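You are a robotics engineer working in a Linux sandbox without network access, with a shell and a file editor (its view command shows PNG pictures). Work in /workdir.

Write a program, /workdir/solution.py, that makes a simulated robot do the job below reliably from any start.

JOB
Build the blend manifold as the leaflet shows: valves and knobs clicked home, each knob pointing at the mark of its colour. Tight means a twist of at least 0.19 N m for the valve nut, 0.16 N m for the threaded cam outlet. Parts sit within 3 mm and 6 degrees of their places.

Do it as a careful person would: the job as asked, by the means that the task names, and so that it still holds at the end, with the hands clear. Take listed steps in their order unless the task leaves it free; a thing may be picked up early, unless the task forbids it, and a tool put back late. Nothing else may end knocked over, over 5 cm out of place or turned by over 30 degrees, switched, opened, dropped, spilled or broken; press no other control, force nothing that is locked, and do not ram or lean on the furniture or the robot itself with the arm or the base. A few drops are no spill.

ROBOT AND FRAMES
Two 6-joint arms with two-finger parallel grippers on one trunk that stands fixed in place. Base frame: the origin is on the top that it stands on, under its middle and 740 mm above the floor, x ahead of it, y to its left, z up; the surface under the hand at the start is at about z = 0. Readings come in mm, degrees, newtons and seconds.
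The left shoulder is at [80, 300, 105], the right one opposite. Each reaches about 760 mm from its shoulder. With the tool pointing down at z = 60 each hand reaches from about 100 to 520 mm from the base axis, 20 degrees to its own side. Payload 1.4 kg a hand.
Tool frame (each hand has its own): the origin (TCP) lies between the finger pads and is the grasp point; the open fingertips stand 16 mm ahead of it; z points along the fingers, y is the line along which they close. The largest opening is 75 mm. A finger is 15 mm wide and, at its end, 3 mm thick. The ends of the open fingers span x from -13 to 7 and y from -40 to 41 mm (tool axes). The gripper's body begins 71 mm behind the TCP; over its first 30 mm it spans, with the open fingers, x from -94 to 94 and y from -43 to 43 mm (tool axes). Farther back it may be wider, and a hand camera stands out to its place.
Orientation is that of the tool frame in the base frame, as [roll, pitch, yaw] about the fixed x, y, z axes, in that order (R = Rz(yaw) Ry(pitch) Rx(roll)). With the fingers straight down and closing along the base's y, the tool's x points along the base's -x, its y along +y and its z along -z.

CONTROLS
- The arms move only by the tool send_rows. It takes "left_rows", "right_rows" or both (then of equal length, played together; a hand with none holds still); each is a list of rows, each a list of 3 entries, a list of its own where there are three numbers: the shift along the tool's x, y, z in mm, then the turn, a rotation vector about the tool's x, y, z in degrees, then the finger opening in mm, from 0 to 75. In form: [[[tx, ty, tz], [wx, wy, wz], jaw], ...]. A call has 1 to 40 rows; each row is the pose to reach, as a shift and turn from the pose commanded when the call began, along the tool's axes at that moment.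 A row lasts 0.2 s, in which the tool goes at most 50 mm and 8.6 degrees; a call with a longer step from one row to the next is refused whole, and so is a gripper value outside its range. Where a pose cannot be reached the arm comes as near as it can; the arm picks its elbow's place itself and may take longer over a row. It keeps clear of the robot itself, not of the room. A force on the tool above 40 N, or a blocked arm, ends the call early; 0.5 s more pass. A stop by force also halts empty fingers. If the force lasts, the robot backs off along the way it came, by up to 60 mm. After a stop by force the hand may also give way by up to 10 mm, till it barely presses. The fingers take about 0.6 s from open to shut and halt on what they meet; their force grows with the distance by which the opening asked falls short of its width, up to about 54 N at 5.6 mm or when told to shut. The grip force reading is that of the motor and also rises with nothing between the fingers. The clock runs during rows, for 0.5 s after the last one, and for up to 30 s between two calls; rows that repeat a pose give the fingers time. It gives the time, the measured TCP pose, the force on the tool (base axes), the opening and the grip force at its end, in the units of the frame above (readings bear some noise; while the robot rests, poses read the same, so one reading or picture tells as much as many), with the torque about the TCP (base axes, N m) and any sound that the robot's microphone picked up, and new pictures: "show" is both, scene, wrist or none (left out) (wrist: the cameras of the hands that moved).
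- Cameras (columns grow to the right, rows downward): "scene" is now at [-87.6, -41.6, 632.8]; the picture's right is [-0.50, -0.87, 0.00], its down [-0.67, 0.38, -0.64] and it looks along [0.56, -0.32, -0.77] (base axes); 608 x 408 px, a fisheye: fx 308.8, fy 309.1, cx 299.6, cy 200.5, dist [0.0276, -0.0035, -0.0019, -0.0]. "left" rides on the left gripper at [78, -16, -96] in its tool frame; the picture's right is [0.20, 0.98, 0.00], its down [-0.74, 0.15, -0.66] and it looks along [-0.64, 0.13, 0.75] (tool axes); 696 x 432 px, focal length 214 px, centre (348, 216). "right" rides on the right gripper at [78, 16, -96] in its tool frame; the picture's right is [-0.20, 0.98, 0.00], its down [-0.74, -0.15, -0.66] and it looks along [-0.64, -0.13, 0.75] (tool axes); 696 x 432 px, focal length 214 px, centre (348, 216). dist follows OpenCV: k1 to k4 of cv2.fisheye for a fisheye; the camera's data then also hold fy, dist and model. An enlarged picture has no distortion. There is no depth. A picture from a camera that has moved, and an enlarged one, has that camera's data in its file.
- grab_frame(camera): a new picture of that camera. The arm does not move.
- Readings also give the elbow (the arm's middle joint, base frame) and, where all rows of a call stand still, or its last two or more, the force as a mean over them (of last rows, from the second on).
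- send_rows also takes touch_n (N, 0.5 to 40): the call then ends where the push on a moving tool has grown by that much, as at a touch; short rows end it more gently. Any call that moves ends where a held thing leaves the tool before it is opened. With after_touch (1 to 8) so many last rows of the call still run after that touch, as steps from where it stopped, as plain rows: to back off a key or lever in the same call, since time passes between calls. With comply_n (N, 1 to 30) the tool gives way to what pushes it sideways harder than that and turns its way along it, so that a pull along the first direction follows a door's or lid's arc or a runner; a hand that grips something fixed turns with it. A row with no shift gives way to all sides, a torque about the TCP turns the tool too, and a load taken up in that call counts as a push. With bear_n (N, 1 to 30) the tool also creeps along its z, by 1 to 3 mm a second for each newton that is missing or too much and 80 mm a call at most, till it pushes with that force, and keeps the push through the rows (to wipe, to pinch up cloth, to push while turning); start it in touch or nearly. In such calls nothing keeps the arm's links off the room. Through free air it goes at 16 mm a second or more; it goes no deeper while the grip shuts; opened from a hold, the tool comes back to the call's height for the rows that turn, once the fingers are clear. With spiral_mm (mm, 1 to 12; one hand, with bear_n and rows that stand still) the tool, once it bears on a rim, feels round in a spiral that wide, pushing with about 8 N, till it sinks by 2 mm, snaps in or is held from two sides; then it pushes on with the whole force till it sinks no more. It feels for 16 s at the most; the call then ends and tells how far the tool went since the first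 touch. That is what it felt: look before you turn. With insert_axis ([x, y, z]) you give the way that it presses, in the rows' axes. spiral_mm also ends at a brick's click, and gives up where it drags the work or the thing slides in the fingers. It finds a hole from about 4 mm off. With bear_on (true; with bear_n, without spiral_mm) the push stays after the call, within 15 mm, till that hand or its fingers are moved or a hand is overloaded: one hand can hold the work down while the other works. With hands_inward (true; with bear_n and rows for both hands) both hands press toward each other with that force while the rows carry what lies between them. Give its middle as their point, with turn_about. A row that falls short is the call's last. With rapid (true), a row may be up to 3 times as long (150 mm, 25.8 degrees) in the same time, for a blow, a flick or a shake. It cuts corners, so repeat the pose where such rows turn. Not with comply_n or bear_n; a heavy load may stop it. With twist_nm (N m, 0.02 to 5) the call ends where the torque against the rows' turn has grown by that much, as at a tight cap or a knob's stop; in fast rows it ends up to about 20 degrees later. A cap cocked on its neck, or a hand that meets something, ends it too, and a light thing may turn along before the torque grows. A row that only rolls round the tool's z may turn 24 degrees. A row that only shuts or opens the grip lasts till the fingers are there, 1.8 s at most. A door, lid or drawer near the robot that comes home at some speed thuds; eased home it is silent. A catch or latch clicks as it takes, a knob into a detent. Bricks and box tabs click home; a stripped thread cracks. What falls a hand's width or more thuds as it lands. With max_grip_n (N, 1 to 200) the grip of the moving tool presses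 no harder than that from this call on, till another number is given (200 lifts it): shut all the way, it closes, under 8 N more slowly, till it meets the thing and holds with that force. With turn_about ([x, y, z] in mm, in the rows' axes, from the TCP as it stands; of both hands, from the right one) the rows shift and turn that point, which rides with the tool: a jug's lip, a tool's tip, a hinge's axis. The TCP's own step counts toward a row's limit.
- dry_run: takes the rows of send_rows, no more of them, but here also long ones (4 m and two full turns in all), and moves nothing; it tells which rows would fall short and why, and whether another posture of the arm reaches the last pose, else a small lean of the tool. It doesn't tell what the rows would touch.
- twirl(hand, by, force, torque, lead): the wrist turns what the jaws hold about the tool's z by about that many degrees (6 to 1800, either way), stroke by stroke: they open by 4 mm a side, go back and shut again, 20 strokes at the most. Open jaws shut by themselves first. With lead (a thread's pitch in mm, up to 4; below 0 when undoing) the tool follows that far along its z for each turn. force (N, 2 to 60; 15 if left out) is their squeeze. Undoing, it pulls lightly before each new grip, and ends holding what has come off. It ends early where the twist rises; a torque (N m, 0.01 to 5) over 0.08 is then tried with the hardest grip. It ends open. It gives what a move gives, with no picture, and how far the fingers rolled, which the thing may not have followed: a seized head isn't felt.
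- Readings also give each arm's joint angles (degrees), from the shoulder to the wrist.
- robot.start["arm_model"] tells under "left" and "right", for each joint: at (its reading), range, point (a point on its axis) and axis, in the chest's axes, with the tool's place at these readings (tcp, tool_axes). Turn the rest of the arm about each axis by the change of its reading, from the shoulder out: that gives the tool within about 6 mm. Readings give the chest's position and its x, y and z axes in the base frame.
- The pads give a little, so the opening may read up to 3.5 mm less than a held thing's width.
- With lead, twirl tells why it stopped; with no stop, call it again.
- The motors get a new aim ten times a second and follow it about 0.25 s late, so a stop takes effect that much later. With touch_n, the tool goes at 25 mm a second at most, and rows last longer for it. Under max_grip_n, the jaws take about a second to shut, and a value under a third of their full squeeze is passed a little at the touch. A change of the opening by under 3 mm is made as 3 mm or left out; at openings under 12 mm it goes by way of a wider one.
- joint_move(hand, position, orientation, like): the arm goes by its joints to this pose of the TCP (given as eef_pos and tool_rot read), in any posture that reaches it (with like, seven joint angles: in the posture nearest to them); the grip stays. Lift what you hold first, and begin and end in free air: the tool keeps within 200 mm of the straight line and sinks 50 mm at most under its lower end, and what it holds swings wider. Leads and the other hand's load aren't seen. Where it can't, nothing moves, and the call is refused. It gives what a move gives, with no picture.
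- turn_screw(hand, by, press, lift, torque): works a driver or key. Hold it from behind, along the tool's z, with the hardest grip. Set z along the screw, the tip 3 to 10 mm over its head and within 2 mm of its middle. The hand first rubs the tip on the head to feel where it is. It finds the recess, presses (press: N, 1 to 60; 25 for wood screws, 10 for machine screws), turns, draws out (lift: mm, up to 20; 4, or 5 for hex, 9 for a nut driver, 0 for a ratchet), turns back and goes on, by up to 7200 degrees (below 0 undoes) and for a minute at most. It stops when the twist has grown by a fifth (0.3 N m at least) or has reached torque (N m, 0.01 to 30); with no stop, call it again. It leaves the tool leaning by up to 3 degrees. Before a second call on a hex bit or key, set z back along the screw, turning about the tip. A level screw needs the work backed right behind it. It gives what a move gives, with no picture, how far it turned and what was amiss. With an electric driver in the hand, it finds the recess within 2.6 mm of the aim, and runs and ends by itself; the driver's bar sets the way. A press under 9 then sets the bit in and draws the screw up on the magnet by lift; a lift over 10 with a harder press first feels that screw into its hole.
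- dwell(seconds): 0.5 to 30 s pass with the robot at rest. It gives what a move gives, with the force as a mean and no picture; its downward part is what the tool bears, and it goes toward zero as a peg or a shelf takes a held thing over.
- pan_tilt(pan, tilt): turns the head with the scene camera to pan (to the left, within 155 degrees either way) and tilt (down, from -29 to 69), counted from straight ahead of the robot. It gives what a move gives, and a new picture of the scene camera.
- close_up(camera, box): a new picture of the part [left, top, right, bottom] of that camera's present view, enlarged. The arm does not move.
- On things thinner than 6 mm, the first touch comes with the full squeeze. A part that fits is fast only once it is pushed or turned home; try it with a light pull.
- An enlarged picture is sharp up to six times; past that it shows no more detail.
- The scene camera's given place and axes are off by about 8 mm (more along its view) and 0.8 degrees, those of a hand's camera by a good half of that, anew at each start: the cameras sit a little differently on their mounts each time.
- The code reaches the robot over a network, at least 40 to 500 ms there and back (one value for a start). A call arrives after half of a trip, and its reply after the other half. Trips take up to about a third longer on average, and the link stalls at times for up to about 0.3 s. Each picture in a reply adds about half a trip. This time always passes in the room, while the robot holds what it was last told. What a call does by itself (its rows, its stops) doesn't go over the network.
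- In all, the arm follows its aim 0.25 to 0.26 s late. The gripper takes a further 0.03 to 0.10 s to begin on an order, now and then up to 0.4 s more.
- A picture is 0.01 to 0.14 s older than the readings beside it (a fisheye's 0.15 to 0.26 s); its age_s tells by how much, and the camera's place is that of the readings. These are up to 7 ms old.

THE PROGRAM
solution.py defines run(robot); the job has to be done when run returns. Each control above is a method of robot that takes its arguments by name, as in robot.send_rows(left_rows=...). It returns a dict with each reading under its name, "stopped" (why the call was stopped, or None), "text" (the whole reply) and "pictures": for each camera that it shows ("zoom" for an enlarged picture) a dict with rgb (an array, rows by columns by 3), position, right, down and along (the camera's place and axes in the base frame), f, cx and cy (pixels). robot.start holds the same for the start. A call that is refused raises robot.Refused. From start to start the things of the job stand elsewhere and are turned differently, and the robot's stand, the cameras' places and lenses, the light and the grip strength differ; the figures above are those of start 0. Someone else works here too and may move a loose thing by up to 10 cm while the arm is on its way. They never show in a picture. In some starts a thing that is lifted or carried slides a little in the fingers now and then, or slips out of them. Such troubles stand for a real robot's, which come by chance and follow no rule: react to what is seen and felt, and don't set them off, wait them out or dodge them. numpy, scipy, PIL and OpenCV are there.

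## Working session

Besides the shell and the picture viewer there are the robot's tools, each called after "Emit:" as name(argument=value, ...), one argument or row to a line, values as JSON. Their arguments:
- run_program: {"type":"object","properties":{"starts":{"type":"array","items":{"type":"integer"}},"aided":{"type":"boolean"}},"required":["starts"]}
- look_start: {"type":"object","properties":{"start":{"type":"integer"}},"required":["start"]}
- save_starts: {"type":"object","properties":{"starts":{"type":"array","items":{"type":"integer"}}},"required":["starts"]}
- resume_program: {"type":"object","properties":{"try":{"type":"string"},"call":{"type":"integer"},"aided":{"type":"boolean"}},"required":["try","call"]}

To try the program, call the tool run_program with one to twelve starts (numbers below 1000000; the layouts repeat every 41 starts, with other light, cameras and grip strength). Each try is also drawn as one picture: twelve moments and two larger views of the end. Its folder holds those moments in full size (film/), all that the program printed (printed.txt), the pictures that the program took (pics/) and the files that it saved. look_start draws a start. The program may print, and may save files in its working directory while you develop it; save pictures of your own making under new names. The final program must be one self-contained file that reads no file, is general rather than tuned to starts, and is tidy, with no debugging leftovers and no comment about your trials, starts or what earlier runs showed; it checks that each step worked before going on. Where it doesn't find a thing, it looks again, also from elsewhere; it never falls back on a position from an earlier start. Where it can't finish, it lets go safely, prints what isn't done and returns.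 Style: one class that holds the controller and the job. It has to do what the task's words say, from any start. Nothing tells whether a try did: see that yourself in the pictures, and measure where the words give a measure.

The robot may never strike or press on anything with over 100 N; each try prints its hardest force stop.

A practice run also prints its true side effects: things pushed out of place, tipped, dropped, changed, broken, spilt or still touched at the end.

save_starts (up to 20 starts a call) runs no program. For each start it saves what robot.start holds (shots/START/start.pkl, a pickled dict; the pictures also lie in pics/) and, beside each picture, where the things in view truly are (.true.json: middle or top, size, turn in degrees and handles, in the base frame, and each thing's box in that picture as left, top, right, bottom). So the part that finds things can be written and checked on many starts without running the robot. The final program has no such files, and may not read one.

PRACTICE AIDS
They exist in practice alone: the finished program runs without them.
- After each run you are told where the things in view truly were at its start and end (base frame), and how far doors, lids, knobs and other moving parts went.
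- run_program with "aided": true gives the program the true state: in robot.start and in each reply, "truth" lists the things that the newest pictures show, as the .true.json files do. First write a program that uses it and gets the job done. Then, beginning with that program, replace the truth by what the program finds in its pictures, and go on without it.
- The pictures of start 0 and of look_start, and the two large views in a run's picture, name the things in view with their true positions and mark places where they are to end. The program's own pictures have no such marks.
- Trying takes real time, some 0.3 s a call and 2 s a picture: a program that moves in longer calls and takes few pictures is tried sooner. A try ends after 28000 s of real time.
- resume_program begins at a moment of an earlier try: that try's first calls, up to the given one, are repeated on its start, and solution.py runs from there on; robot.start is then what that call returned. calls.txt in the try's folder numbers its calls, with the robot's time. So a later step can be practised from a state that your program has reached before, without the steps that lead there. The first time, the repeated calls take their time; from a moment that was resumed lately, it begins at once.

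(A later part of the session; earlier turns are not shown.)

```bash
cd /workdir; cat p4.py; sed -n 1,240p p5.py
```

```text
# ---------------------------------------------------------------- room to move

CELL, CORNER, GRID = 2.0, np.array([-400.0, -1150.0]), (800, 1050)


def cells_of(points):
    """Row and column of the plan of the table under each point."""
    return np.clip((points[..., :2] - CORNER) / CELL + 0.5, 0, np.array(GRID) - 1).astype(int)


def plan_points():
    rows, columns = np.indices(GRID, np.float32)
    return np.dstack([rows * CELL + CORNER[0], columns * CELL + CORNER[1], np.zeros(GRID)]).astype(np.float32)


def table_outline(views):
    """The table's top as a flat piece: the hull of the largest stretch of wood in these views."""
    points, wood = plan_points(), np.zeros(GRID, np.uint8)
    for view in views:
        wood |= cv2.remap(view.maps["wood"], project(view, points).astype(np.float32), None, cv2.INTER_LINEAR) > 0.7
    _, labels, stats, _ = cv2.connectedComponentsWithStats(cv2.erode(wood, np.ones((5, 5))))
    corners = cv2.convexHull(points[labels == np.argmax(stats[1:, 4]) + 1, :2].copy())[:, 0]
    return prism("wood", cv2.approxPolyDP(corners, 3, True)[:, 0], (0,))


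def obstacle_map(things, walls):
    """The faces of the walls and, for some heights, how far every cell lies from the things that reach that high."""
    heights = np.zeros(GRID, np.float32)
    for top, points in sorted(((float(points[:, 2].max()), points) for points in things), key=lambda entry: entry[0]):
        fill_hull(heights, (points[:, 1::-1] - CORNER[::-1]) / CELL, top)
    levels = np.array([9.5, 11, 17.3, 20, 29, 38, 47, 62, 70, 85, 101, 160, 215, 270, 500, 900])
    tops = [heights[(heights > low) & (heights <= high)].max(initial=0) for low, high in zip(np.r_[0, levels], levels)]
    return Record(walls=[np.float32(np.unique(ConvexHull(points).equations.round(4), axis=0)) for points in walls],
                  layers=[(top, CELL * (cv2.distanceTransform(np.uint8(heights <= low), cv2.DIST_L2, 5) - 1).clip(0))
                          for low, top in zip(np.r_[0, levels], tops) if top > 0])


def room_aside(obstacles, points):
    """Distance of each point from the obstacles; below zero inside them."""
    cells, flat = cells_of(points).reshape(-1, 2), points.reshape(-1, 3).astype(np.float32)
    index, heights = cells[:, 0] * GRID[1] + cells[:, 1], flat[:, 2].copy()
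    room = np.min([(faces[:, :3] @ flat.T + faces[:, 3:]).max(0) for faces in obstacles.walls], axis=0) - 1.5
    for top, distances in obstacles.layers:
        aside, over = distances.take(index), heights - top
        room = np.minimum(room, np.where(aside > 0, np.hypot(aside, over.clip(0)), over))
    return room.reshape(points.shape[:-1])


def room_at(obstacles, points):
    """Distance of each point from the obstacles and the table."""
    return np.minimum(room_aside(obstacles, points), points[..., 2])


def room_for(obstacles, hand, joints, jaw, load=None):
    """How much room the hand, its load and the forearm have to spare at each set of joint angles."""
    frames, (points, margins) = link_frames(hand, joints), hand_points(hand.side, round(jaw))
    room = (room_at(obstacles, carried(frames[-1], points)) - margins).min(-1)
    for link, points in FOREARM_POINTS.items():
        room = np.minimum(room, room_at(obstacles, carried(frames[link], points)).min(-1) - 12)
    if load is not None:
        room = np.minimum(room, room_at(obstacles, carried(frames[-1] @ load.hold, PART_POINTS[load.kind])).min(-1))
    return room


# ---------------------------------------------------------------- ways to hold a part

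WIDTHS = {"ball": 16, "valve": 17.4, "nut": 42, "outlet": 23.6, **dict.fromkeys(COLOURS, 32)}
# How far down a part's axis the fingertips may reach, and the corners (x, z) of their pads in the tool frame.
LOWEST_PINCH = {"valve": -1.9, "outlet": 2.5, "nut": -5, **dict.fromkeys(COLOURS, -5)}
PAD = np.array([(6.5, 16), (-5.5, 16), (-18, 0), (6.5, 0)])
FLANGES = {"valve": Record(height=-6.6, width=28), "outlet": Record(height=-7.3, width=33.5)}
LEANS = {"ball": [0], "valve": range(-60, 111, 10), "outlet": range(-70, 111, 10)}
# The wrist gives way under a push and cocks the part, the more so the more the hand leans.
PRESSING_LEAN = {"valve": 25, **dict.fromkeys(COLOURS, 35)}
LIFT = 35
STOP_COST = 5
DRAG = 45
ATTEMPTS = 8


def lean_of(holds):
    return np.degrees(np.arctan2(-holds[..., 0, 2], -holds[..., 2, 2]))


def is_from_top(lean):
    """Whether the fingers can stay above a part's flange at this lean."""
    return (lean > -77) & (lean < 120)


def hold_of(kind, lean, depth=11, pointer=0):
    """Pose of a part in the tool frame, its axis leaning by so much from the fingers' direction."""
    reaches = (PAD[:4 if kind == "valve" else 2] - (0, 11)) @ (np.sin(np.radians(lean)), np.cos(np.radians(lean)))
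    pinch = FLANGES[kind].height if kind in FLANGES else 0
    if kind != "ball" and is_from_top(lean):
        pinch = LOWEST_PINCH[kind] + reaches.max()
    hold = frame((0, 0, depth)) @ turned("y", lean) @ turned("x", 180) @ frame((0, 0, -pinch), (0, 0, pointer))
    across = carried(hold, PARTS[kind].points)[:, 1]
    return shifted(hold, (0, -(across.min() + across.max()) / 2, 0))


def width_of(kind, holds):
    """How wide a part is between the fingers."""
    if kind in FLANGES:
        return np.where(is_from_top(lean_of(holds)), WIDTHS[kind], FLANGES[kind].width)
    return np.ptp(carried(holds, PARTS[kind].points)[..., 1], axis=-1).round()


def is_tumbled(part):
    return min(abs(tilt_of(part.pose) - tilt) for tilt, _ in RESTS[part.kind]) > 45


@lru_cache(maxsize=None)
def holds_of(kind, all_round):
    """The holds worth trying, and what speaks against each; all_round adds those that only serve to move a part."""
    leans = LEANS.get(kind, range(-60, 61, 10))
    depths = (11, 13, 16) if kind == "ball" else (11, 13)
    pointers = (-30, -15, 0, 15, 30, 150, 180, 210) if kind in COLOURS else (0,)
    choices = [(lean, depth, pointer) for lean in leans for depth in depths for pointer in pointers]
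    if all_round and kind != "ball":
        steps = range(130, 276, 12) if kind in FLANGES else range(75, 286, 15)
        choices += [(wrapped(lean), 12, pointer) for lean in steps for pointer in pointers]
    if all_round and kind in COLOURS:
        choices += [(lean, 12, side * pointer)
                    for lean in range(-95, 96, 10) for side in (-1, 1) for pointer in (50, 80, 100, 130)]
    costs = [0.2 * (depth - 11) ** 2 + abs(np.sin(np.radians(pointer))) + (abs(pointer) > 90)
             + min(abs(lean), 60) / 30 * (kind not in FLANGES) for lean, depth, pointer in choices]
    return np.array([hold_of(kind, *choice) for choice in choices]), np.array(costs)


def spins_of(kind):
    """The turns that leave a part looking the same."""
    spins = turned("z", [0] if kind in COLOURS else np.arange(0, 360, 15))
    if kind == "ball":
        spins = (spins[:, None] @ turned("y", np.arange(-48, 49, 12))).reshape(-1, 4, 4)
    return spins


def backed_off(tools, length):
    """The tool raised as steeply as it can be without a finger passing through what lies between the two."""
    closing = tools[..., :3, 1]
    way = UP - closing * closing[..., 2:]
    return shifted(tools, length * way / (np.linalg.norm(way, axis=-1, keepdims=True) + 1e-9))


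def grips_at(obstacles, hand, kind, pose, holds, lift=LIFT):
    """For each hold of a part in this pose: the best tool pose, how wide to open there, and what speaks against it."""
    tools = pose @ spins_of(kind) @ inverse(holds)[:, None]
    joints, tilts = joints_for(hand, tools), 180 - tilt_of(tools)
    reach = np.minimum(joint_room(joints), joint_room(joints_for(hand, backed_off(tools, lift))))
    slopes = np.degrees(np.arcsin(abs(tools[..., 2, 1]).clip(0, 1)))
    palms = carried(tools, np.array([-40, 0, -40]))
    from_shoulder = np.min([np.linalg.norm(palms - shoulder, axis=-1) for shoulder in SHOULDERS.values()], axis=0)
    costs = (14 - reach).clip(0) / 5 + (tilts / 35) ** 2 + slopes / 8 + (160 - from_shoulder).clip(0) / 8
    for posture in hand.mishaps:
        costs += 8 * (abs(joints - posture).max(-1) < 15)
    costs[(reach < 3) | (slopes > 35) | (tilts > 80)] = np.inf
    widths, jaws = width_of(kind, holds), np.zeros(costs.shape)
    for width in set(widths):
        for gap, allowance in ((0, -1), (4.5, -1), (9, 1.5)):
            keep = np.isfinite(costs) & (widths == width)[:, None]
            room = room_for(obstacles, hand, joints[keep], width + 2 * gap)
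            costs[keep] += np.where(room > allowance, (3 - room).clip(0) / 3, np.inf if allowance < 0 else 1.5)
            jaws[keep] = np.where(room > allowance, width + 2 * gap, jaws[keep])
    best = np.arange(len(holds)), np.argmin(costs, axis=1)
    return Record(tools=tools[best], jaws=jaws[best], costs=costs[best])


def lined_up(kind, pose, goal):
    """The pose at the goal that a part in this pose reaches with the least turn."""
    if kind in COLOURS:
        return goal
    axis = np.zeros(3) if kind == "ball" else np.cross(pose[:3, 2], goal[:3, 2])
    sine = np.linalg.norm(axis)
    turn = axis / (sine + 1e-12) * np.degrees(np.arctan2(sine, pose[:3, 2] @ goal[:3, 2]))
    return nudged(pose, np.r_[goal[:3, 3] - pose[:3, 3], turn])


# ---------------------------------------------------------------- the controller and the job

# Doubt about each camera's errors: its mount and its base (shift, turn), then its arm's joint offsets and sag.
HAND_SPREAD = [(3, 3, 6, 0.3, 0.3, 0.3), (6, 6, 2, 0.3, 0.7, 0.3), (0.7, 0.4, 0.4, 2, 2, 3), (0.05,) * 6]
HEAD_SPREAD = [(6, 6, 14, 0.7, 0.7, 0.7), (2, 2, 1, 0.2, 0.2, 0.2), (1,) * 6, (1,) * 6]
ERROR_SPREAD = np.array([HAND_SPREAD, HAND_SPREAD, HEAD_SPREAD])
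SURVEY = ((190, 170), (470, 130), (190, -200), (470, -230), (150, -570), (450, -560), (700, -350))


class Setback(Exception):
    """A step went wrong in a way that a fresh look and another try may mend."""


class ManifoldBuilder:
    def __init__(self, robot):
        self.robot = robot
        self.reading = dict(robot.start)
        self.hands = [Record(name=name, side=side, root=frame(SHOULDERS[name]), jaw=75.0, mishaps=[])
                      for name, side in SIDES.items()]
        self.head = Record(name="scene", root=np.eye(4))
        self.cameras = [*self.hands, self.head]
        for camera in self.cameras:
            camera.lens = robot.start["pictures"][camera.name]
            camera.palette = palette_of(camera.lens)
            camera.base, camera.errors = camera.root, np.zeros(ERROR_SPREAD.shape[1:])
        for hand in self.hands:
            hand.aim = tool_pose(hand, self.read_joints(hand))
            hand.mount = inverse(hand.aim) @ given_camera(hand.lens)
        self.sightings = []
        self.manifold = self.board = self.leaflet = self.table = None
        self.loose, self.seated, self.fallen = [], [], set()
        self.held = self.kind = None
        self.hand = self.hands[1]
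        self.clicked, self.turned = False, 0
        self.setbacks = 0
        self.random = np.random.default_rng(0)

    # ------------------------------------------------------------ readings

    def call(self, control, **arguments):
        try:
            reply = getattr(self.robot, control)(**arguments)
        except self.robot.Refused as refusal:
            raise Setback(f"{control} was refused: {refusal}") from refusal
        self.reading.update(reply)
        self.clicked |= any(line.startswith("heard") and ("snap" in line or "click" in line)
                            for line in reply["text"].splitlines())
        return reply

    def read(self, hand, name):
        return self.reading[f"{hand.name}_{name}"]

    def read_joints(self, hand):
        return np.delete(self.read(hand, "joint angles"), 2)

    def true_joints(self, hand, joints):
        torque = weight_torque(hand, joints)
        return joints + hand.errors[2] + (SAG + hand.errors[3]) * torque + PLAY * np.tanh(torque / 0.1)

    def joints_to_ask(self, hand, joints):
        return 2 * joints - self.true_joints(hand, joints)

    def joints(self, hand):
        return self.true_joints(hand, self.read_joints(hand))

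    def tool(self, hand):
        return tool_pose(hand, self.joints(hand))

    def push(self, hand):
        """How hard the tool presses down."""
        return self.read(hand, "contact_force")[2]

    def is_holding(self, hand, kind, hold):
        return WIDTHS[kind] - 4.5 < self.read(hand, "width") < width_of(kind, hold) + 0.3

    # ------------------------------------------------------------ motion

    def send(self, hand, poses, **options):
        """Runs the tool through poses as the motors count them; tells why it stopped early, if it did."""
        while len(poses):
            rows = offset(inverse(hand.aim) @ np.array(poses[:40]))
            rows = rows[:np.argmax(np.r_[np.linalg.norm(rows[:, 3:], axis=1) > 165, True])]
            arguments = {hand.name + "_rows": [[row[:3].tolist(), row[3:].tolist(), float(hand.jaw)] for row in rows]}
            stopped = self.call("send_rows", **arguments, **options)["stopped"]
            hand.aim, poses = poses[len(rows) - 1], poses[len(rows):]
            reached = tool_pose(hand, self.read_joints(hand))
            if not stopped and distance(reached[:3, 3], hand.aim[:3, 3]) > 40:
                stopped = "the arm fell short"
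            if stopped or "bear_n" in options:
                hand.aim = reached
            elif not len(poses) and abs(self.push(hand)) < 4:
                lag = offset(inverse(hand.aim) @ reached).reshape(2, 3)
                excess = np.clip(1 - np.array([1.2, 0.6]) / (np.linalg.norm(lag, axis=1) + 1e-9), 0, 1)
                hand.aim = hand.aim @ frame(*(lag * excess[:, None]))
            if self.held and self.held.hand is hand and not self.is_holding(**vars(self.held)):
                raise Setback(f"the {self.held.kind} slipped in the fingers")
            if stopped:
                return stopped
        return None

    def run_joints(self, hand, stations):
        path = joint_path(hand, [joints_for(hand, hand.aim), *self.joints_to_ask(hand, np.array(stations))])
        stopped = self.send(hand, tool_pose(hand, np.vstack([path, path[-1]])))
        if stopped:
            raise Setback("a move was stopped: " + stopped)

    def run_line(self, hand, end, pace, **options):
        """Goes straight to a pose as the motors count it, by pace mm a row."""
        step = offset(inverse(hand.aim) @ end)
        count = int(max(np.linalg.norm(step[:3]) / pace, np.linalg.norm(step[3:]) / 4)) + 1
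        shares = np.r_[np.arange(1, count + 1) / count, 1]
        return self.send(hand, [hand.aim @ frame(*(share * step).reshape(2, 3)) for share in shares], **options)

    def asked(self, hand, tools):
        """The poses to ask for so that the tool truly gets to these."""
        joints = joints_for(hand, tools)
        if np.isnan(joints).any():
            raise Setback("a pose is out of reach")
        return tool_pose(hand, self.joints_to_ask(hand, joints))

    def glide(self, hand, tool, pace=12, **options):
        return self.run_line(hand, self.asked(hand, tool), pace, **options)

    def shift(self, hand, way, pace=12, **options):
        return self.run_line(hand, shifted(hand.aim, way), pace, **options)

    def settle(self, hand, tool, tolerance=1.5):
        """Goes to a pose in free air and takes out what friction leaves over."""
        self.glide(hand, tool)
        for _ in range(4):
            gap = tool[:3, 3] - self.tool(hand)[:3, 3]
            if np.linalg.norm(gap * (1, 1, 0.3)) < tolerance:
                break
            self.shift(hand, 0.7 * gap)
        if distance(tool[:3, 3], self.tool(hand)[:3, 3]) > 5:
            raise Setback("the hand does not get to its place")

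    def approach(self, hand, tool):
        """Goes slowly toward a pose until the tool meets something. Friction can feign a touch, so it tries twice."""
        for force in (7, 12):
            if not self.glide(hand, tool, 2, touch_n=force):
                break
        self.ease(hand)

    def rise(self, hand):
        """Draws the hand straight back from its work, as far as it reaches."""
        tools = np.array([backed_off(self.tool(hand), length) for length in (LIFT, 25, 15, 5)])
        self.glide(hand, tools[np.argmax(joint_room(joints_for(hand, tools)) > 1)])

    def ease(self, hand):
        """Rises till the tool hardly presses."""
        for _ in range(3):
            if self.push(hand) < 4:
                break
            self.shift(hand, UP * (self.push(hand) - 2) / 3)

    def set_jaw(self, hand, jaw, **options):
        hand.jaw = min(jaw, 75)
        self.send(hand, [hand.aim] * 3, **options)

    def obstacles(self, without=None):
        things = [solid.points for solid in STAND + FOOT_PLATES]
        things += [circle(55, 370, hand.base[:3, 3]) for hand in self.hands]
        placed = [(MANIFOLD, self.manifold)] + [(PARTS[part.kind], part.pose) for part in self.loose + self.seated
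                                                if part is not without]
        if self.board is not None:
            placed.append((BOARD, self.board))
        things += [carried(pose, solid.points) for model, pose in placed for solid in model.solids]
        return obstacle_map(things, [carried(self.leaflet, LEAFLET.points), carried(self.manifold, WALL.points)])

    def travel(self, hand, goal, margin=14):
        """Goes to these joint angles by the shortest of some ways that keeps clear of everything."""
        def detours(joints):
            tucked = np.r_[min(joints[0], INMOST_SWING), TUCKED[1:5], joints[5]]
            tool = tool_pose(hand, joints)
            escapes = joints_for(hand, np.array([shifted(tool, way) for way in (
                55 * UP, 35 * UP - 35 * tool[:3, 2], 25 * UP, -45 * tool[:3, 2])]))
            escapes = escapes[joint_room(escapes) > 2][:2]
            return [[], [joints + 0.35 * (tucked - joints)], [tucked]] + [
                [escape, *rest] for escape in escapes for rest in ([], [tucked])]

        if np.isnan(goal).any():
            raise Setback("a pose is out of reach")
        obstacles, start, best = self.obstacles(), self.joints(hand), (np.inf, None)
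        for leaving in detours(start):
            for arriving in detours(goal):
                stations = [start, *leaving, *arriving[::-1], goal]
                path = np.vstack([start, joint_path(hand, stations, (9, 4))])
                room = room_for(obstacles, hand, path, hand.jaw, self.held)
                if room.min() > min(room[0], room[-1], 3) - 1.5 and len(path) + (margin - room).clip(0).sum() < best[0]:
                    best = (len(path) + (margin - room).clip(0).sum(), stations[1:])
        if best[1] is None:
            raise Setback("there is no clear way")
        self.run_joints(hand, best[1])

    def tuck(self, hand):
        """Draws the hand up and in, and swings the arm out of the scene camera's way."""
        swing = self.joints(hand)[0]
        if abs(swing - PARKED[0]) > 10:
            self.run_joints(hand, [np.r_[swing, TUCKED[1:]], np.r_[PARKED[0], TUCKED[1:]], PARKED])

    def park(self, hand):
        if abs(self.joints(hand)[0] - PARKED[0]) > 10:
            self.travel(hand, np.r_[min(self.joints(hand)[0], INMOST_SWING), TUCKED[1:]])
            self.tuck(hand)

    def take_turn(self, hand):
        """Leaves the table to this hand."""
        self.park(self.hands[hand is self.hands[0]])
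        self.hand = hand
        if abs(self.joints(hand)[0] - PARKED[0]) <= 10:
            self.run_joints(hand, [np.r_[PARKED[0], TUCKED[1:]], np.r_[-50, TUCKED[1:]]])

    # ------------------------------------------------------------ looking

    def camera_pose(self, camera, source):
        """True pose of a camera; the source is its arm's joint readings, or the scene camera's given pose."""
        if camera is self.head:
            pose = camera.base @ source
        else:
            pose = tool_pose(camera, self.true_joints(camera, source)) @ camera.mount
        return pose @ frame(*camera.errors[0].reshape(2, 3))

    def look(self, camera, box=None):
        """A new view, with the mask of the pixels that the robot hides."""
        if box is None:
            picture = self.call("grab_frame", camera=camera.name)["pictures"][camera.name]
        else:
            picture = self.call("close_up", camera=camera.name, box=[int(side) for side in box])["pictures"]["zoom"]
        source = given_camera(picture) if camera is self.head else self.read_joints(camera)
        view = make_view(picture, self.camera_pose(camera, source), camera.palette)
        view.owner, view.source = camera, source
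        view.arms = silhouette(view, STAND, np.eye(4), 14) | silhouette(view, FOOT_PLATES, np.eye(4), 5)
        view.fingers = np.zeros_like(view.arms)
        for hand in self.hands:
            frames, gripper = link_frames(hand, self.joints(hand)), fingers(self.read(hand, "width")) + PALM
            if hand is camera:
                view.fingers = silhouette(view, gripper, frames[-1], 1.2)
```

```bash
cd /workdir; sed -n 240,520p p5.py
```

```text
                view.fingers = silhouette(view, gripper, frames[-1], 1.2)
                bodies = zip(LINK_SOLIDS[:2], frames)
            else:
                bodies = [*zip(LINK_SOLIDS, frames), (gripper + camera_solids(hand.side), frames[-1])]
            for solids, pose in bodies:
                view.arms |= silhouette(view, solids, pose, 14)
        view.hidden = view.arms | view.fingers
        if self.leaflet is not None:
            grey = silhouette(view, MANIFOLD.solids, self.manifold, 4)
            if self.board is not None:
                grey |= silhouette(view, BOARD.solids, self.board, 4)
            view.maps["black"] = np.maximum(view.maps["black"], view.maps["glossy black"].clip(0, 1) * ~grey)
        return view

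    def zoom(self, hand, points, margin):
        """An enlarged view of these points and a margin in mm round them."""
        lens, size = hand.lens, np.array(hand.lens["rgb"].shape[1::-1])
        local = carried(inverse(self.camera_pose(hand, self.read_joints(hand))), points)
        pixels = pixels_of(Record(f=lens["f"], middle=np.array([lens["cx"], lens["cy"]])), local).clip(0, size)
        span = np.ptp(pixels, axis=0) + 2 * margin * lens["f"] / max(local[:, 2].mean(), 50)
        half = size * np.clip((span / size).max(), 1 / 6, 1) / 2
        middle = np.clip((pixels.min(0) + pixels.max(0)) / 2, half, size - half)
        return self.look(hand, np.r_[middle - half, middle + half])

    def look_from_head(self, place, span=200):
        sight = np.r_[place[:2], 0] - self.head.lens["position"]
        tilt = np.degrees(np.arctan2(-sight[2], np.linalg.norm(sight[:2])))
        picture = self.call("pan_tilt", pan=float(heading_of(sight)), tilt=float(min(tilt, 68)))["pictures"]["scene"]
        lens = Record(camera=given_camera(picture), f=picture["f"], middle=np.array([picture["cx"], picture["cy"]]))
        middle = np.clip(project(lens, np.r_[place[:2], 0]), span / 2, np.array(picture["rgb"].shape[1::-1]) - span / 2)
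        return self.look(self.head, np.r_[middle - span / 2, middle + span / 2])

    def covered(self, view, parts, margin=2):
        """The pixels that the robot, what it holds, or these parts hide."""
        hidden = view.hidden
        if self.held:
            parts = [*parts, Record(kind=self.held.kind, pose=self.tool(self.held.hand) @ self.held.hold)]
        for part in parts:
            hidden = hidden | silhouette(view, PARTS[part.kind].solids, part.pose, margin)
        return hidden

    def manifold_sides(self, view):
        return silhouette(view, MANIFOLD.solids, self.manifold, 2.5) & ~silhouette(view, BLOCK_FACE, self.manifold, 0)

    def clutter(self, view):
        """The pixels where no loose part is to be sought."""
        table = silhouette(view, [self.table], np.eye(4), 0) | silhouette(view, BLOCK_FACE, self.manifold, 0)
        table &= ~silhouette(view, LEAFLET.solids, self.leaflet, 4)
        table &= ~silhouette(view, MANIFOLD.solids if view.owner is self.head else MOUTHS, self.manifold, 4)
        return self.covered(view, self.seated, 4) | self.manifold_sides(view) | ~table

    def level_at(self, view, pixel):
        """Height of the top on which a part rests that shows at this pixel."""
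        for pose, model, top in ((self.manifold, BLOCK_FACE[0], BLOCK_TOP), (self.board, BOARD.solids[0], BOARD_TOP)):
            if pose is not None:
                place = carried(inverse(pose), on_plane(view, pixel, top + 10))[:2]
                if (place > model.points.min(0)[:2] - 6).all() and (place < model.points.max(0)[:2] + 6).all():
                    return top
        return 0

    def sight_board(self, view):
        """Takes the board's place anew from a view, so that it agrees with what else the view shows."""
        hidden = self.clutter(view)
        shown = visible(project(view, carried(self.board, BOARD.points)), hidden).mean()
        if shown > 0.15 and distance(view.camera[:3, 3], self.board[:3, 3]) < 300:
            match = slide_match(view, hidden, BOARD, self.board @ turned("z", (-3, 0, 3)), 2.5, 20)
            fit = fit_edges(view, hidden, BOARD, match.pose, (5, 5, 2, 1, 1, 2), 6, False)
            if fit.support > 0.5 and fit.hits > 60:
                self.board = posed(fit.pose[:3, 3] * (1, 1, 0), heading_of(fit.pose[:3, 0]))

    def kinds_left(self):
        return list(dict.fromkeys(kind for kind, _ in STEPS[len(self.seated):]))

    def observe(self, view):
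        """Brings the board's place and the list of loose parts up to date with a view."""
        def is_plain(part):
            sight = view.camera[:3, 3] - part.pose[:3, 3]
            return np.linalg.norm(sight) < 2 * view.f and sight[2] > 0.4 * np.linalg.norm(sight)

        def is_likely(part):
            is_in_reach = min(distance(part.pose[:3, 3], hand.base[:3, 3]) for hand in self.hands) < 760
            return is_in_reach and (part.pose[2, 3] < BLOCK_TOP or part.kind == self.kind)

        if self.board is not None and view.owner is not self.head:
            self.sight_board(view)
        hidden = self.clutter(view)
        found = find_parts(view, hidden, self.kinds_left(), self.fallen, self.level_at)
        found = [part for part in found if is_plain(part) and is_likely(part)]
        for part in list(self.loose):
            twins = [new for new in found if distance(new.pose[:3, 3], part.pose[:3, 3]) < 20]
            shown = visible(project(view, carried(part.pose, PART_POINTS[part.kind])), hidden).mean()
            enough = min(part.seen, 0.9)
            if is_plain(part) and shown > enough or any(new.seen >= enough for new in twins):
                self.loose = [other for other in self.loose if other is not part]
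            else:
                found = [new for new in found if all(new is not twin for twin in twins)]
        self.loose += found
        if self.kind == "ball" and all(part.kind != "ball" for part in self.loose):
            self.loose += filter(None, [ball_on_plate(view, self.manifold, 0.79)])

    def viewpoints(self, hand, target, near, far, margin):
        """Joint angles from which the hand's camera sees a point past its fingers, and its lines of sight."""
        count, uniform = 5000, self.random.uniform
        tools = turned("z", uniform(0, 360, count)) @ DOWNWARD @ turned("y", uniform(-55, 30, count))
        tools = tools @ turned("x", uniform(-30, 30, count))
        rays = np.c_[uniform(-0.55, 0.55, count), uniform(-0.6, -0.1, count), np.ones(count)]
        rays *= (uniform(near, far, count) / np.linalg.norm(rays, axis=1))[:, None]
        tools = shifted(tools, target - np.einsum("nij,nj->ni", tools[:, :3, :3], carried(hand.mount, rays)))
        joints, eyes = joints_for(hand, tools), carried(tools, hand.mount[:3, 3])
        keep = np.flatnonzero((joint_room(joints) > 8) & (eyes[:, 2] - target[2] > 0.4 * np.linalg.norm(rays, axis=1)))
        obstacles = self.obstacles()
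        keep = keep[room_for(obstacles, hand, joints[keep], 75) > margin]
        if not len(keep):
            raise Setback("the hand finds no place to look from")
        sights = eyes[keep] - target
        beam = target + sights[:, None] * np.linspace(0.2, 0.7, 12)[:, None]
        return joints[keep], sights, room_at(obstacles, beam).min(1)

    def go_and_look(self, hand, target, slant=20, length=170, near=None):
        """Brings the hand's camera to where it sees a point from about this slant and distance."""
        self.take_turn(hand)
        joints, sights, beam_room = self.viewpoints(hand, target, 0.85 * length, 2 * length, 18)
        lengths = np.linalg.norm(sights, axis=1)
        slants = np.degrees(np.arccos(sights[:, 2] / lengths))
        way = abs(joints - (self.joints(hand) if near is None else near)).sum(1)
        costs = abs(slants - slant) / 6 + abs(lengths - length) / 35 + (20 - beam_room).clip(0) / 3 + way / 70
        self.travel(hand, joints[np.argmin(costs + self.doubt(costs.shape))])

    def doubt(self, size):
        """Chance added to costs, so that a step that has failed is tried in another way."""
        return self.random.uniform(0, 0.8 * min(self.setbacks, 5), size)

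    # ------------------------------------------------------------ calibration

    def sight(self, view, fit, anchor):
        """Keeps what a fit of one of the anchors or of the "fingers" says about the camera's pose."""
        noise = [0.5] * 3 + [0.12] * 3 if anchor in ANCHORS else [0.3] * 3 + [0.2] * 3
        covariance = inverse(fit.information + 1e-4 * np.eye(6)) + np.diag(noise) ** 2
        pose, weight = inverse(fit.pose) @ view.camera, inverse(np.linalg.cholesky(covariance))
        self.sightings.append(Record(camera=view.owner, source=view.source, anchor=anchor, pose=pose, weight=weight))

    def calibrate(self):
        """Finds the errors of arms and cameras, and the anchors' places, that best explain all sightings."""
        groups = [[entry for entry in self.sightings if entry.camera is camera and entry.anchor == anchor]
                  for camera in self.cameras for anchor in (*ANCHORS, "fingers")]
        anchors = sorted(set(ANCHORS) & {entry.anchor for entry in self.sightings})

        def misfit(values):
            errors, places = np.split(values, [ERROR_SPREAD.size])
            for camera, own in zip(self.cameras, errors.reshape(ERROR_SPREAD.shape) * ERROR_SPREAD):
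                camera.errors, camera.base = own, camera.root @ frame(*own[1].reshape(2, 3))
            terms, poses = [errors], {}
            for anchor, (x, y, heading, *slant) in zip(anchors, places.reshape(-1, 5)):
                setattr(self, anchor, posed((x, y, 0), heading))
                poses[anchor] = getattr(self, anchor) @ frame(turn=(*slant, 0))
                terms.append(np.divide(slant, (0.1, 0.4) if anchor == "manifold" else 0.1))
            for group in filter(None, groups):
                camera, anchor, sources = group[0].camera, group[0].anchor, np.array([entry.source for entry in group])
                pose = poses[anchor] if anchor in poses else tool_pose(camera, self.true_joints(camera, sources))
                seen, reckoned = pose @ np.array([entry.pose for entry in group]), self.camera_pose(camera, sources)
                gaps = np.c_[(seen - reckoned)[:, :3, 3], offset(seen @ inverse(reckoned))[:, 3:]]
                terms.append(np.einsum("nij,nj->ni", [entry.weight for entry in group], gaps).ravel())
            return np.concatenate(terms)

        aims = [inverse(hand.base) @ hand.aim for hand in self.hands]
        values = np.r_[np.ravel([camera.errors for camera in self.cameras] / ERROR_SPREAD),
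                       np.ravel([(*offset(getattr(self, anchor))[[0, 1, 5]], 0, 0) for anchor in anchors])]
        slopes, weights = approx_fprime(values, misfit, 1e-4), 1
        for _ in range(8):
            values -= np.linalg.solve(weights * slopes.T @ slopes, weights * slopes.T @ misfit(values))
            weights = 1 / np.hypot(1, misfit(values) / 2.5)
        for hand, aim in zip(self.hands, aims):
            hand.aim = hand.base @ aim

    def sight_anchor(self, view, anchor):
        """Finds an anchor near its known place in a view, and calibrates with it."""
        model, eye = ANCHORS[anchor], view.camera[:3, 3]
        match = slide_match(view, view.hidden, model, getattr(self, anchor) @ turned("z", (-5, 0, 5)), 3, 45)
        fit = fit_edges(view, view.hidden, model, match.pose, (12, 12, 12, 2.5, 2.5, 2.5), 8, False, eye)
        is_found = fit.support > 0.55 and fit.hits > 90
        if is_found:
            self.sight(view, fit, anchor)
            self.calibrate()
        return is_found

    def sight_fingers(self, hand, jaw):
        self.set_jaw(hand, jaw)
        tips, tool = shape(fingers(self.read(hand, "width"))[:4]), self.tool(hand)
        view = self.zoom(hand, carried(tool, tips.points), 12)
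        hidden = view.arms | silhouette(view, fingers(self.read(hand, "width"))[4:], tool, 4)
        fit = fit_edges(view, hidden, tips, tool, (5, 5, 5, 0.5, 0.5, 0.5), 8, pivot=view.camera[:3, 3])
        if fit.support > 0.5:
            self.sight(view, fit, "fingers")
            self.calibrate()

    def tour(self, hand, anchor, stops):
        """Shows an anchor to a hand's camera from postures that differ widely; tells how often it was found."""
        points = carried(getattr(self, anchor), ANCHORS[anchor].prints[0].points)
        size = distance(points[0], points[-1])
        joints, sights, _ = self.viewpoints(hand, points.mean(0), 100 + size / 3, 150 + size, 60)
        steep = np.argsort(-sights[:, 2] / np.linalg.norm(sights, axis=1))[:max(len(joints) * 2 // 3, 12)]
        joints, chosen = joints[steep], [0]
        scaled = joints / (20, 20, 25, 25, 25, 60)
        while len(chosen) < stops:
            chosen.append(np.argmax(np.linalg.norm(scaled[:, None] - scaled[chosen], axis=2).min(1)))
        postures, seen = list(joints[chosen]), 0
        while postures:
            nearest = np.argmin(abs(np.array(postures) - self.joints(hand)).max(1))
            self.travel(hand, postures.pop(nearest), 55)
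            seen += self.sight_anchor(self.zoom(hand, points, 35), anchor)
        return seen

    def calibrate_arm(self, hand):
        """Shows the fingers to the hand's camera, then the manifold and the board."""
        self.take_turn(hand)
        self.travel(hand, np.r_[35, TUCKED[1:]])
        for jaw in (40, 75):
            self.sight_fingers(hand, jaw)
        if self.tour(hand, "manifold", 8) < 4:
            raise Setback(f"the {hand.name} camera does not make out the manifold")
        if self.board is not None:
            self.tour(hand, "board", 5)

    def beside_manifold(self, view):
        """Brings a scene view up to date with the calibration; masks all but the table round the manifold."""
        view.camera = self.camera_pose(self.head, view.source)
        off_table = ~silhouette(view, [self.table], np.eye(4), 0)
        return view.hidden | off_table | silhouette(view, MANIFOLD.solids, self.manifold, 5)

    def find_leaflet(self, overview):
        hidden = self.beside_manifold(overview)
        self.leaflet = self.manifold @ frame((195, 0, 0))
        for reach, turns in ((150, np.arange(-24, 25, 4)), (30, np.arange(-4, 5))):
            self.leaflet = slide_match(overview, hidden, LEAFLET, self.leaflet @ turned("z", turns), 5, reach).pose
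        hidden = overview.hidden | silhouette(overview, MANIFOLD.solids, self.manifold, 5)
        for _ in range(3):
            fit = fit_edges(overview, hidden, LEAFLET_FACE, self.leaflet, (10, 10, 0.01, 0.01, 0.01, 3), 8)
            self.leaflet = fit.pose

    def find_board(self, overview):
        board = find_grey(overview, self.beside_manifold(overview), BOARD, BOARD_TOP)
        if board is not None:
            view = self.look_from_head(board[:3, 3], 115)
            fits = [fit_edges(view, view.hidden, BOARD, pose, (5, 5, 0.3, 0.1, 0.1, 4), 6)
                    for pose in board @ turned("z", (0, 180))]
            self.board = max(fits, key=lambda fit: fit.hits).pose
            self.sight_anchor(view, "board")

    def find_manifold(self):
        """Looks for the manifold from the head, in several directions if need be; gives the view that shows it."""
        for place in ((400, -170), (400, 100), (300, -450), (650, -170)):
            overview = self.look_from_head(place, 380)
            self.table = table_outline([overview])
            off_table = ~silhouette(overview, [self.table], np.eye(4), 0)
            self.manifold = find_grey(overview, overview.hidden | off_table, MANIFOLD, BLOCK_TOP)
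            if self.manifold is None:
                continue
            if self.sight_anchor(self.look_from_head(self.manifold[:3, 3], 170), "manifold"):
                return overview
        raise Setback("the manifold is not to be seen")

    def prepare(self):
        for hand in self.hands:
            self.tuck(hand)
        overview = self.find_manifold()
        self.find_leaflet(overview)
        self.find_board(overview)
        for hand in self.hands[::-1]:
            self.calibrate_arm(hand)
        self.park(self.hand)
        views = [self.look_from_head(place) for place in SURVEY]
        self.table = table_outline(views)
        self.find_leaflet(overview)
        for view in views:
            self.observe(view)
```

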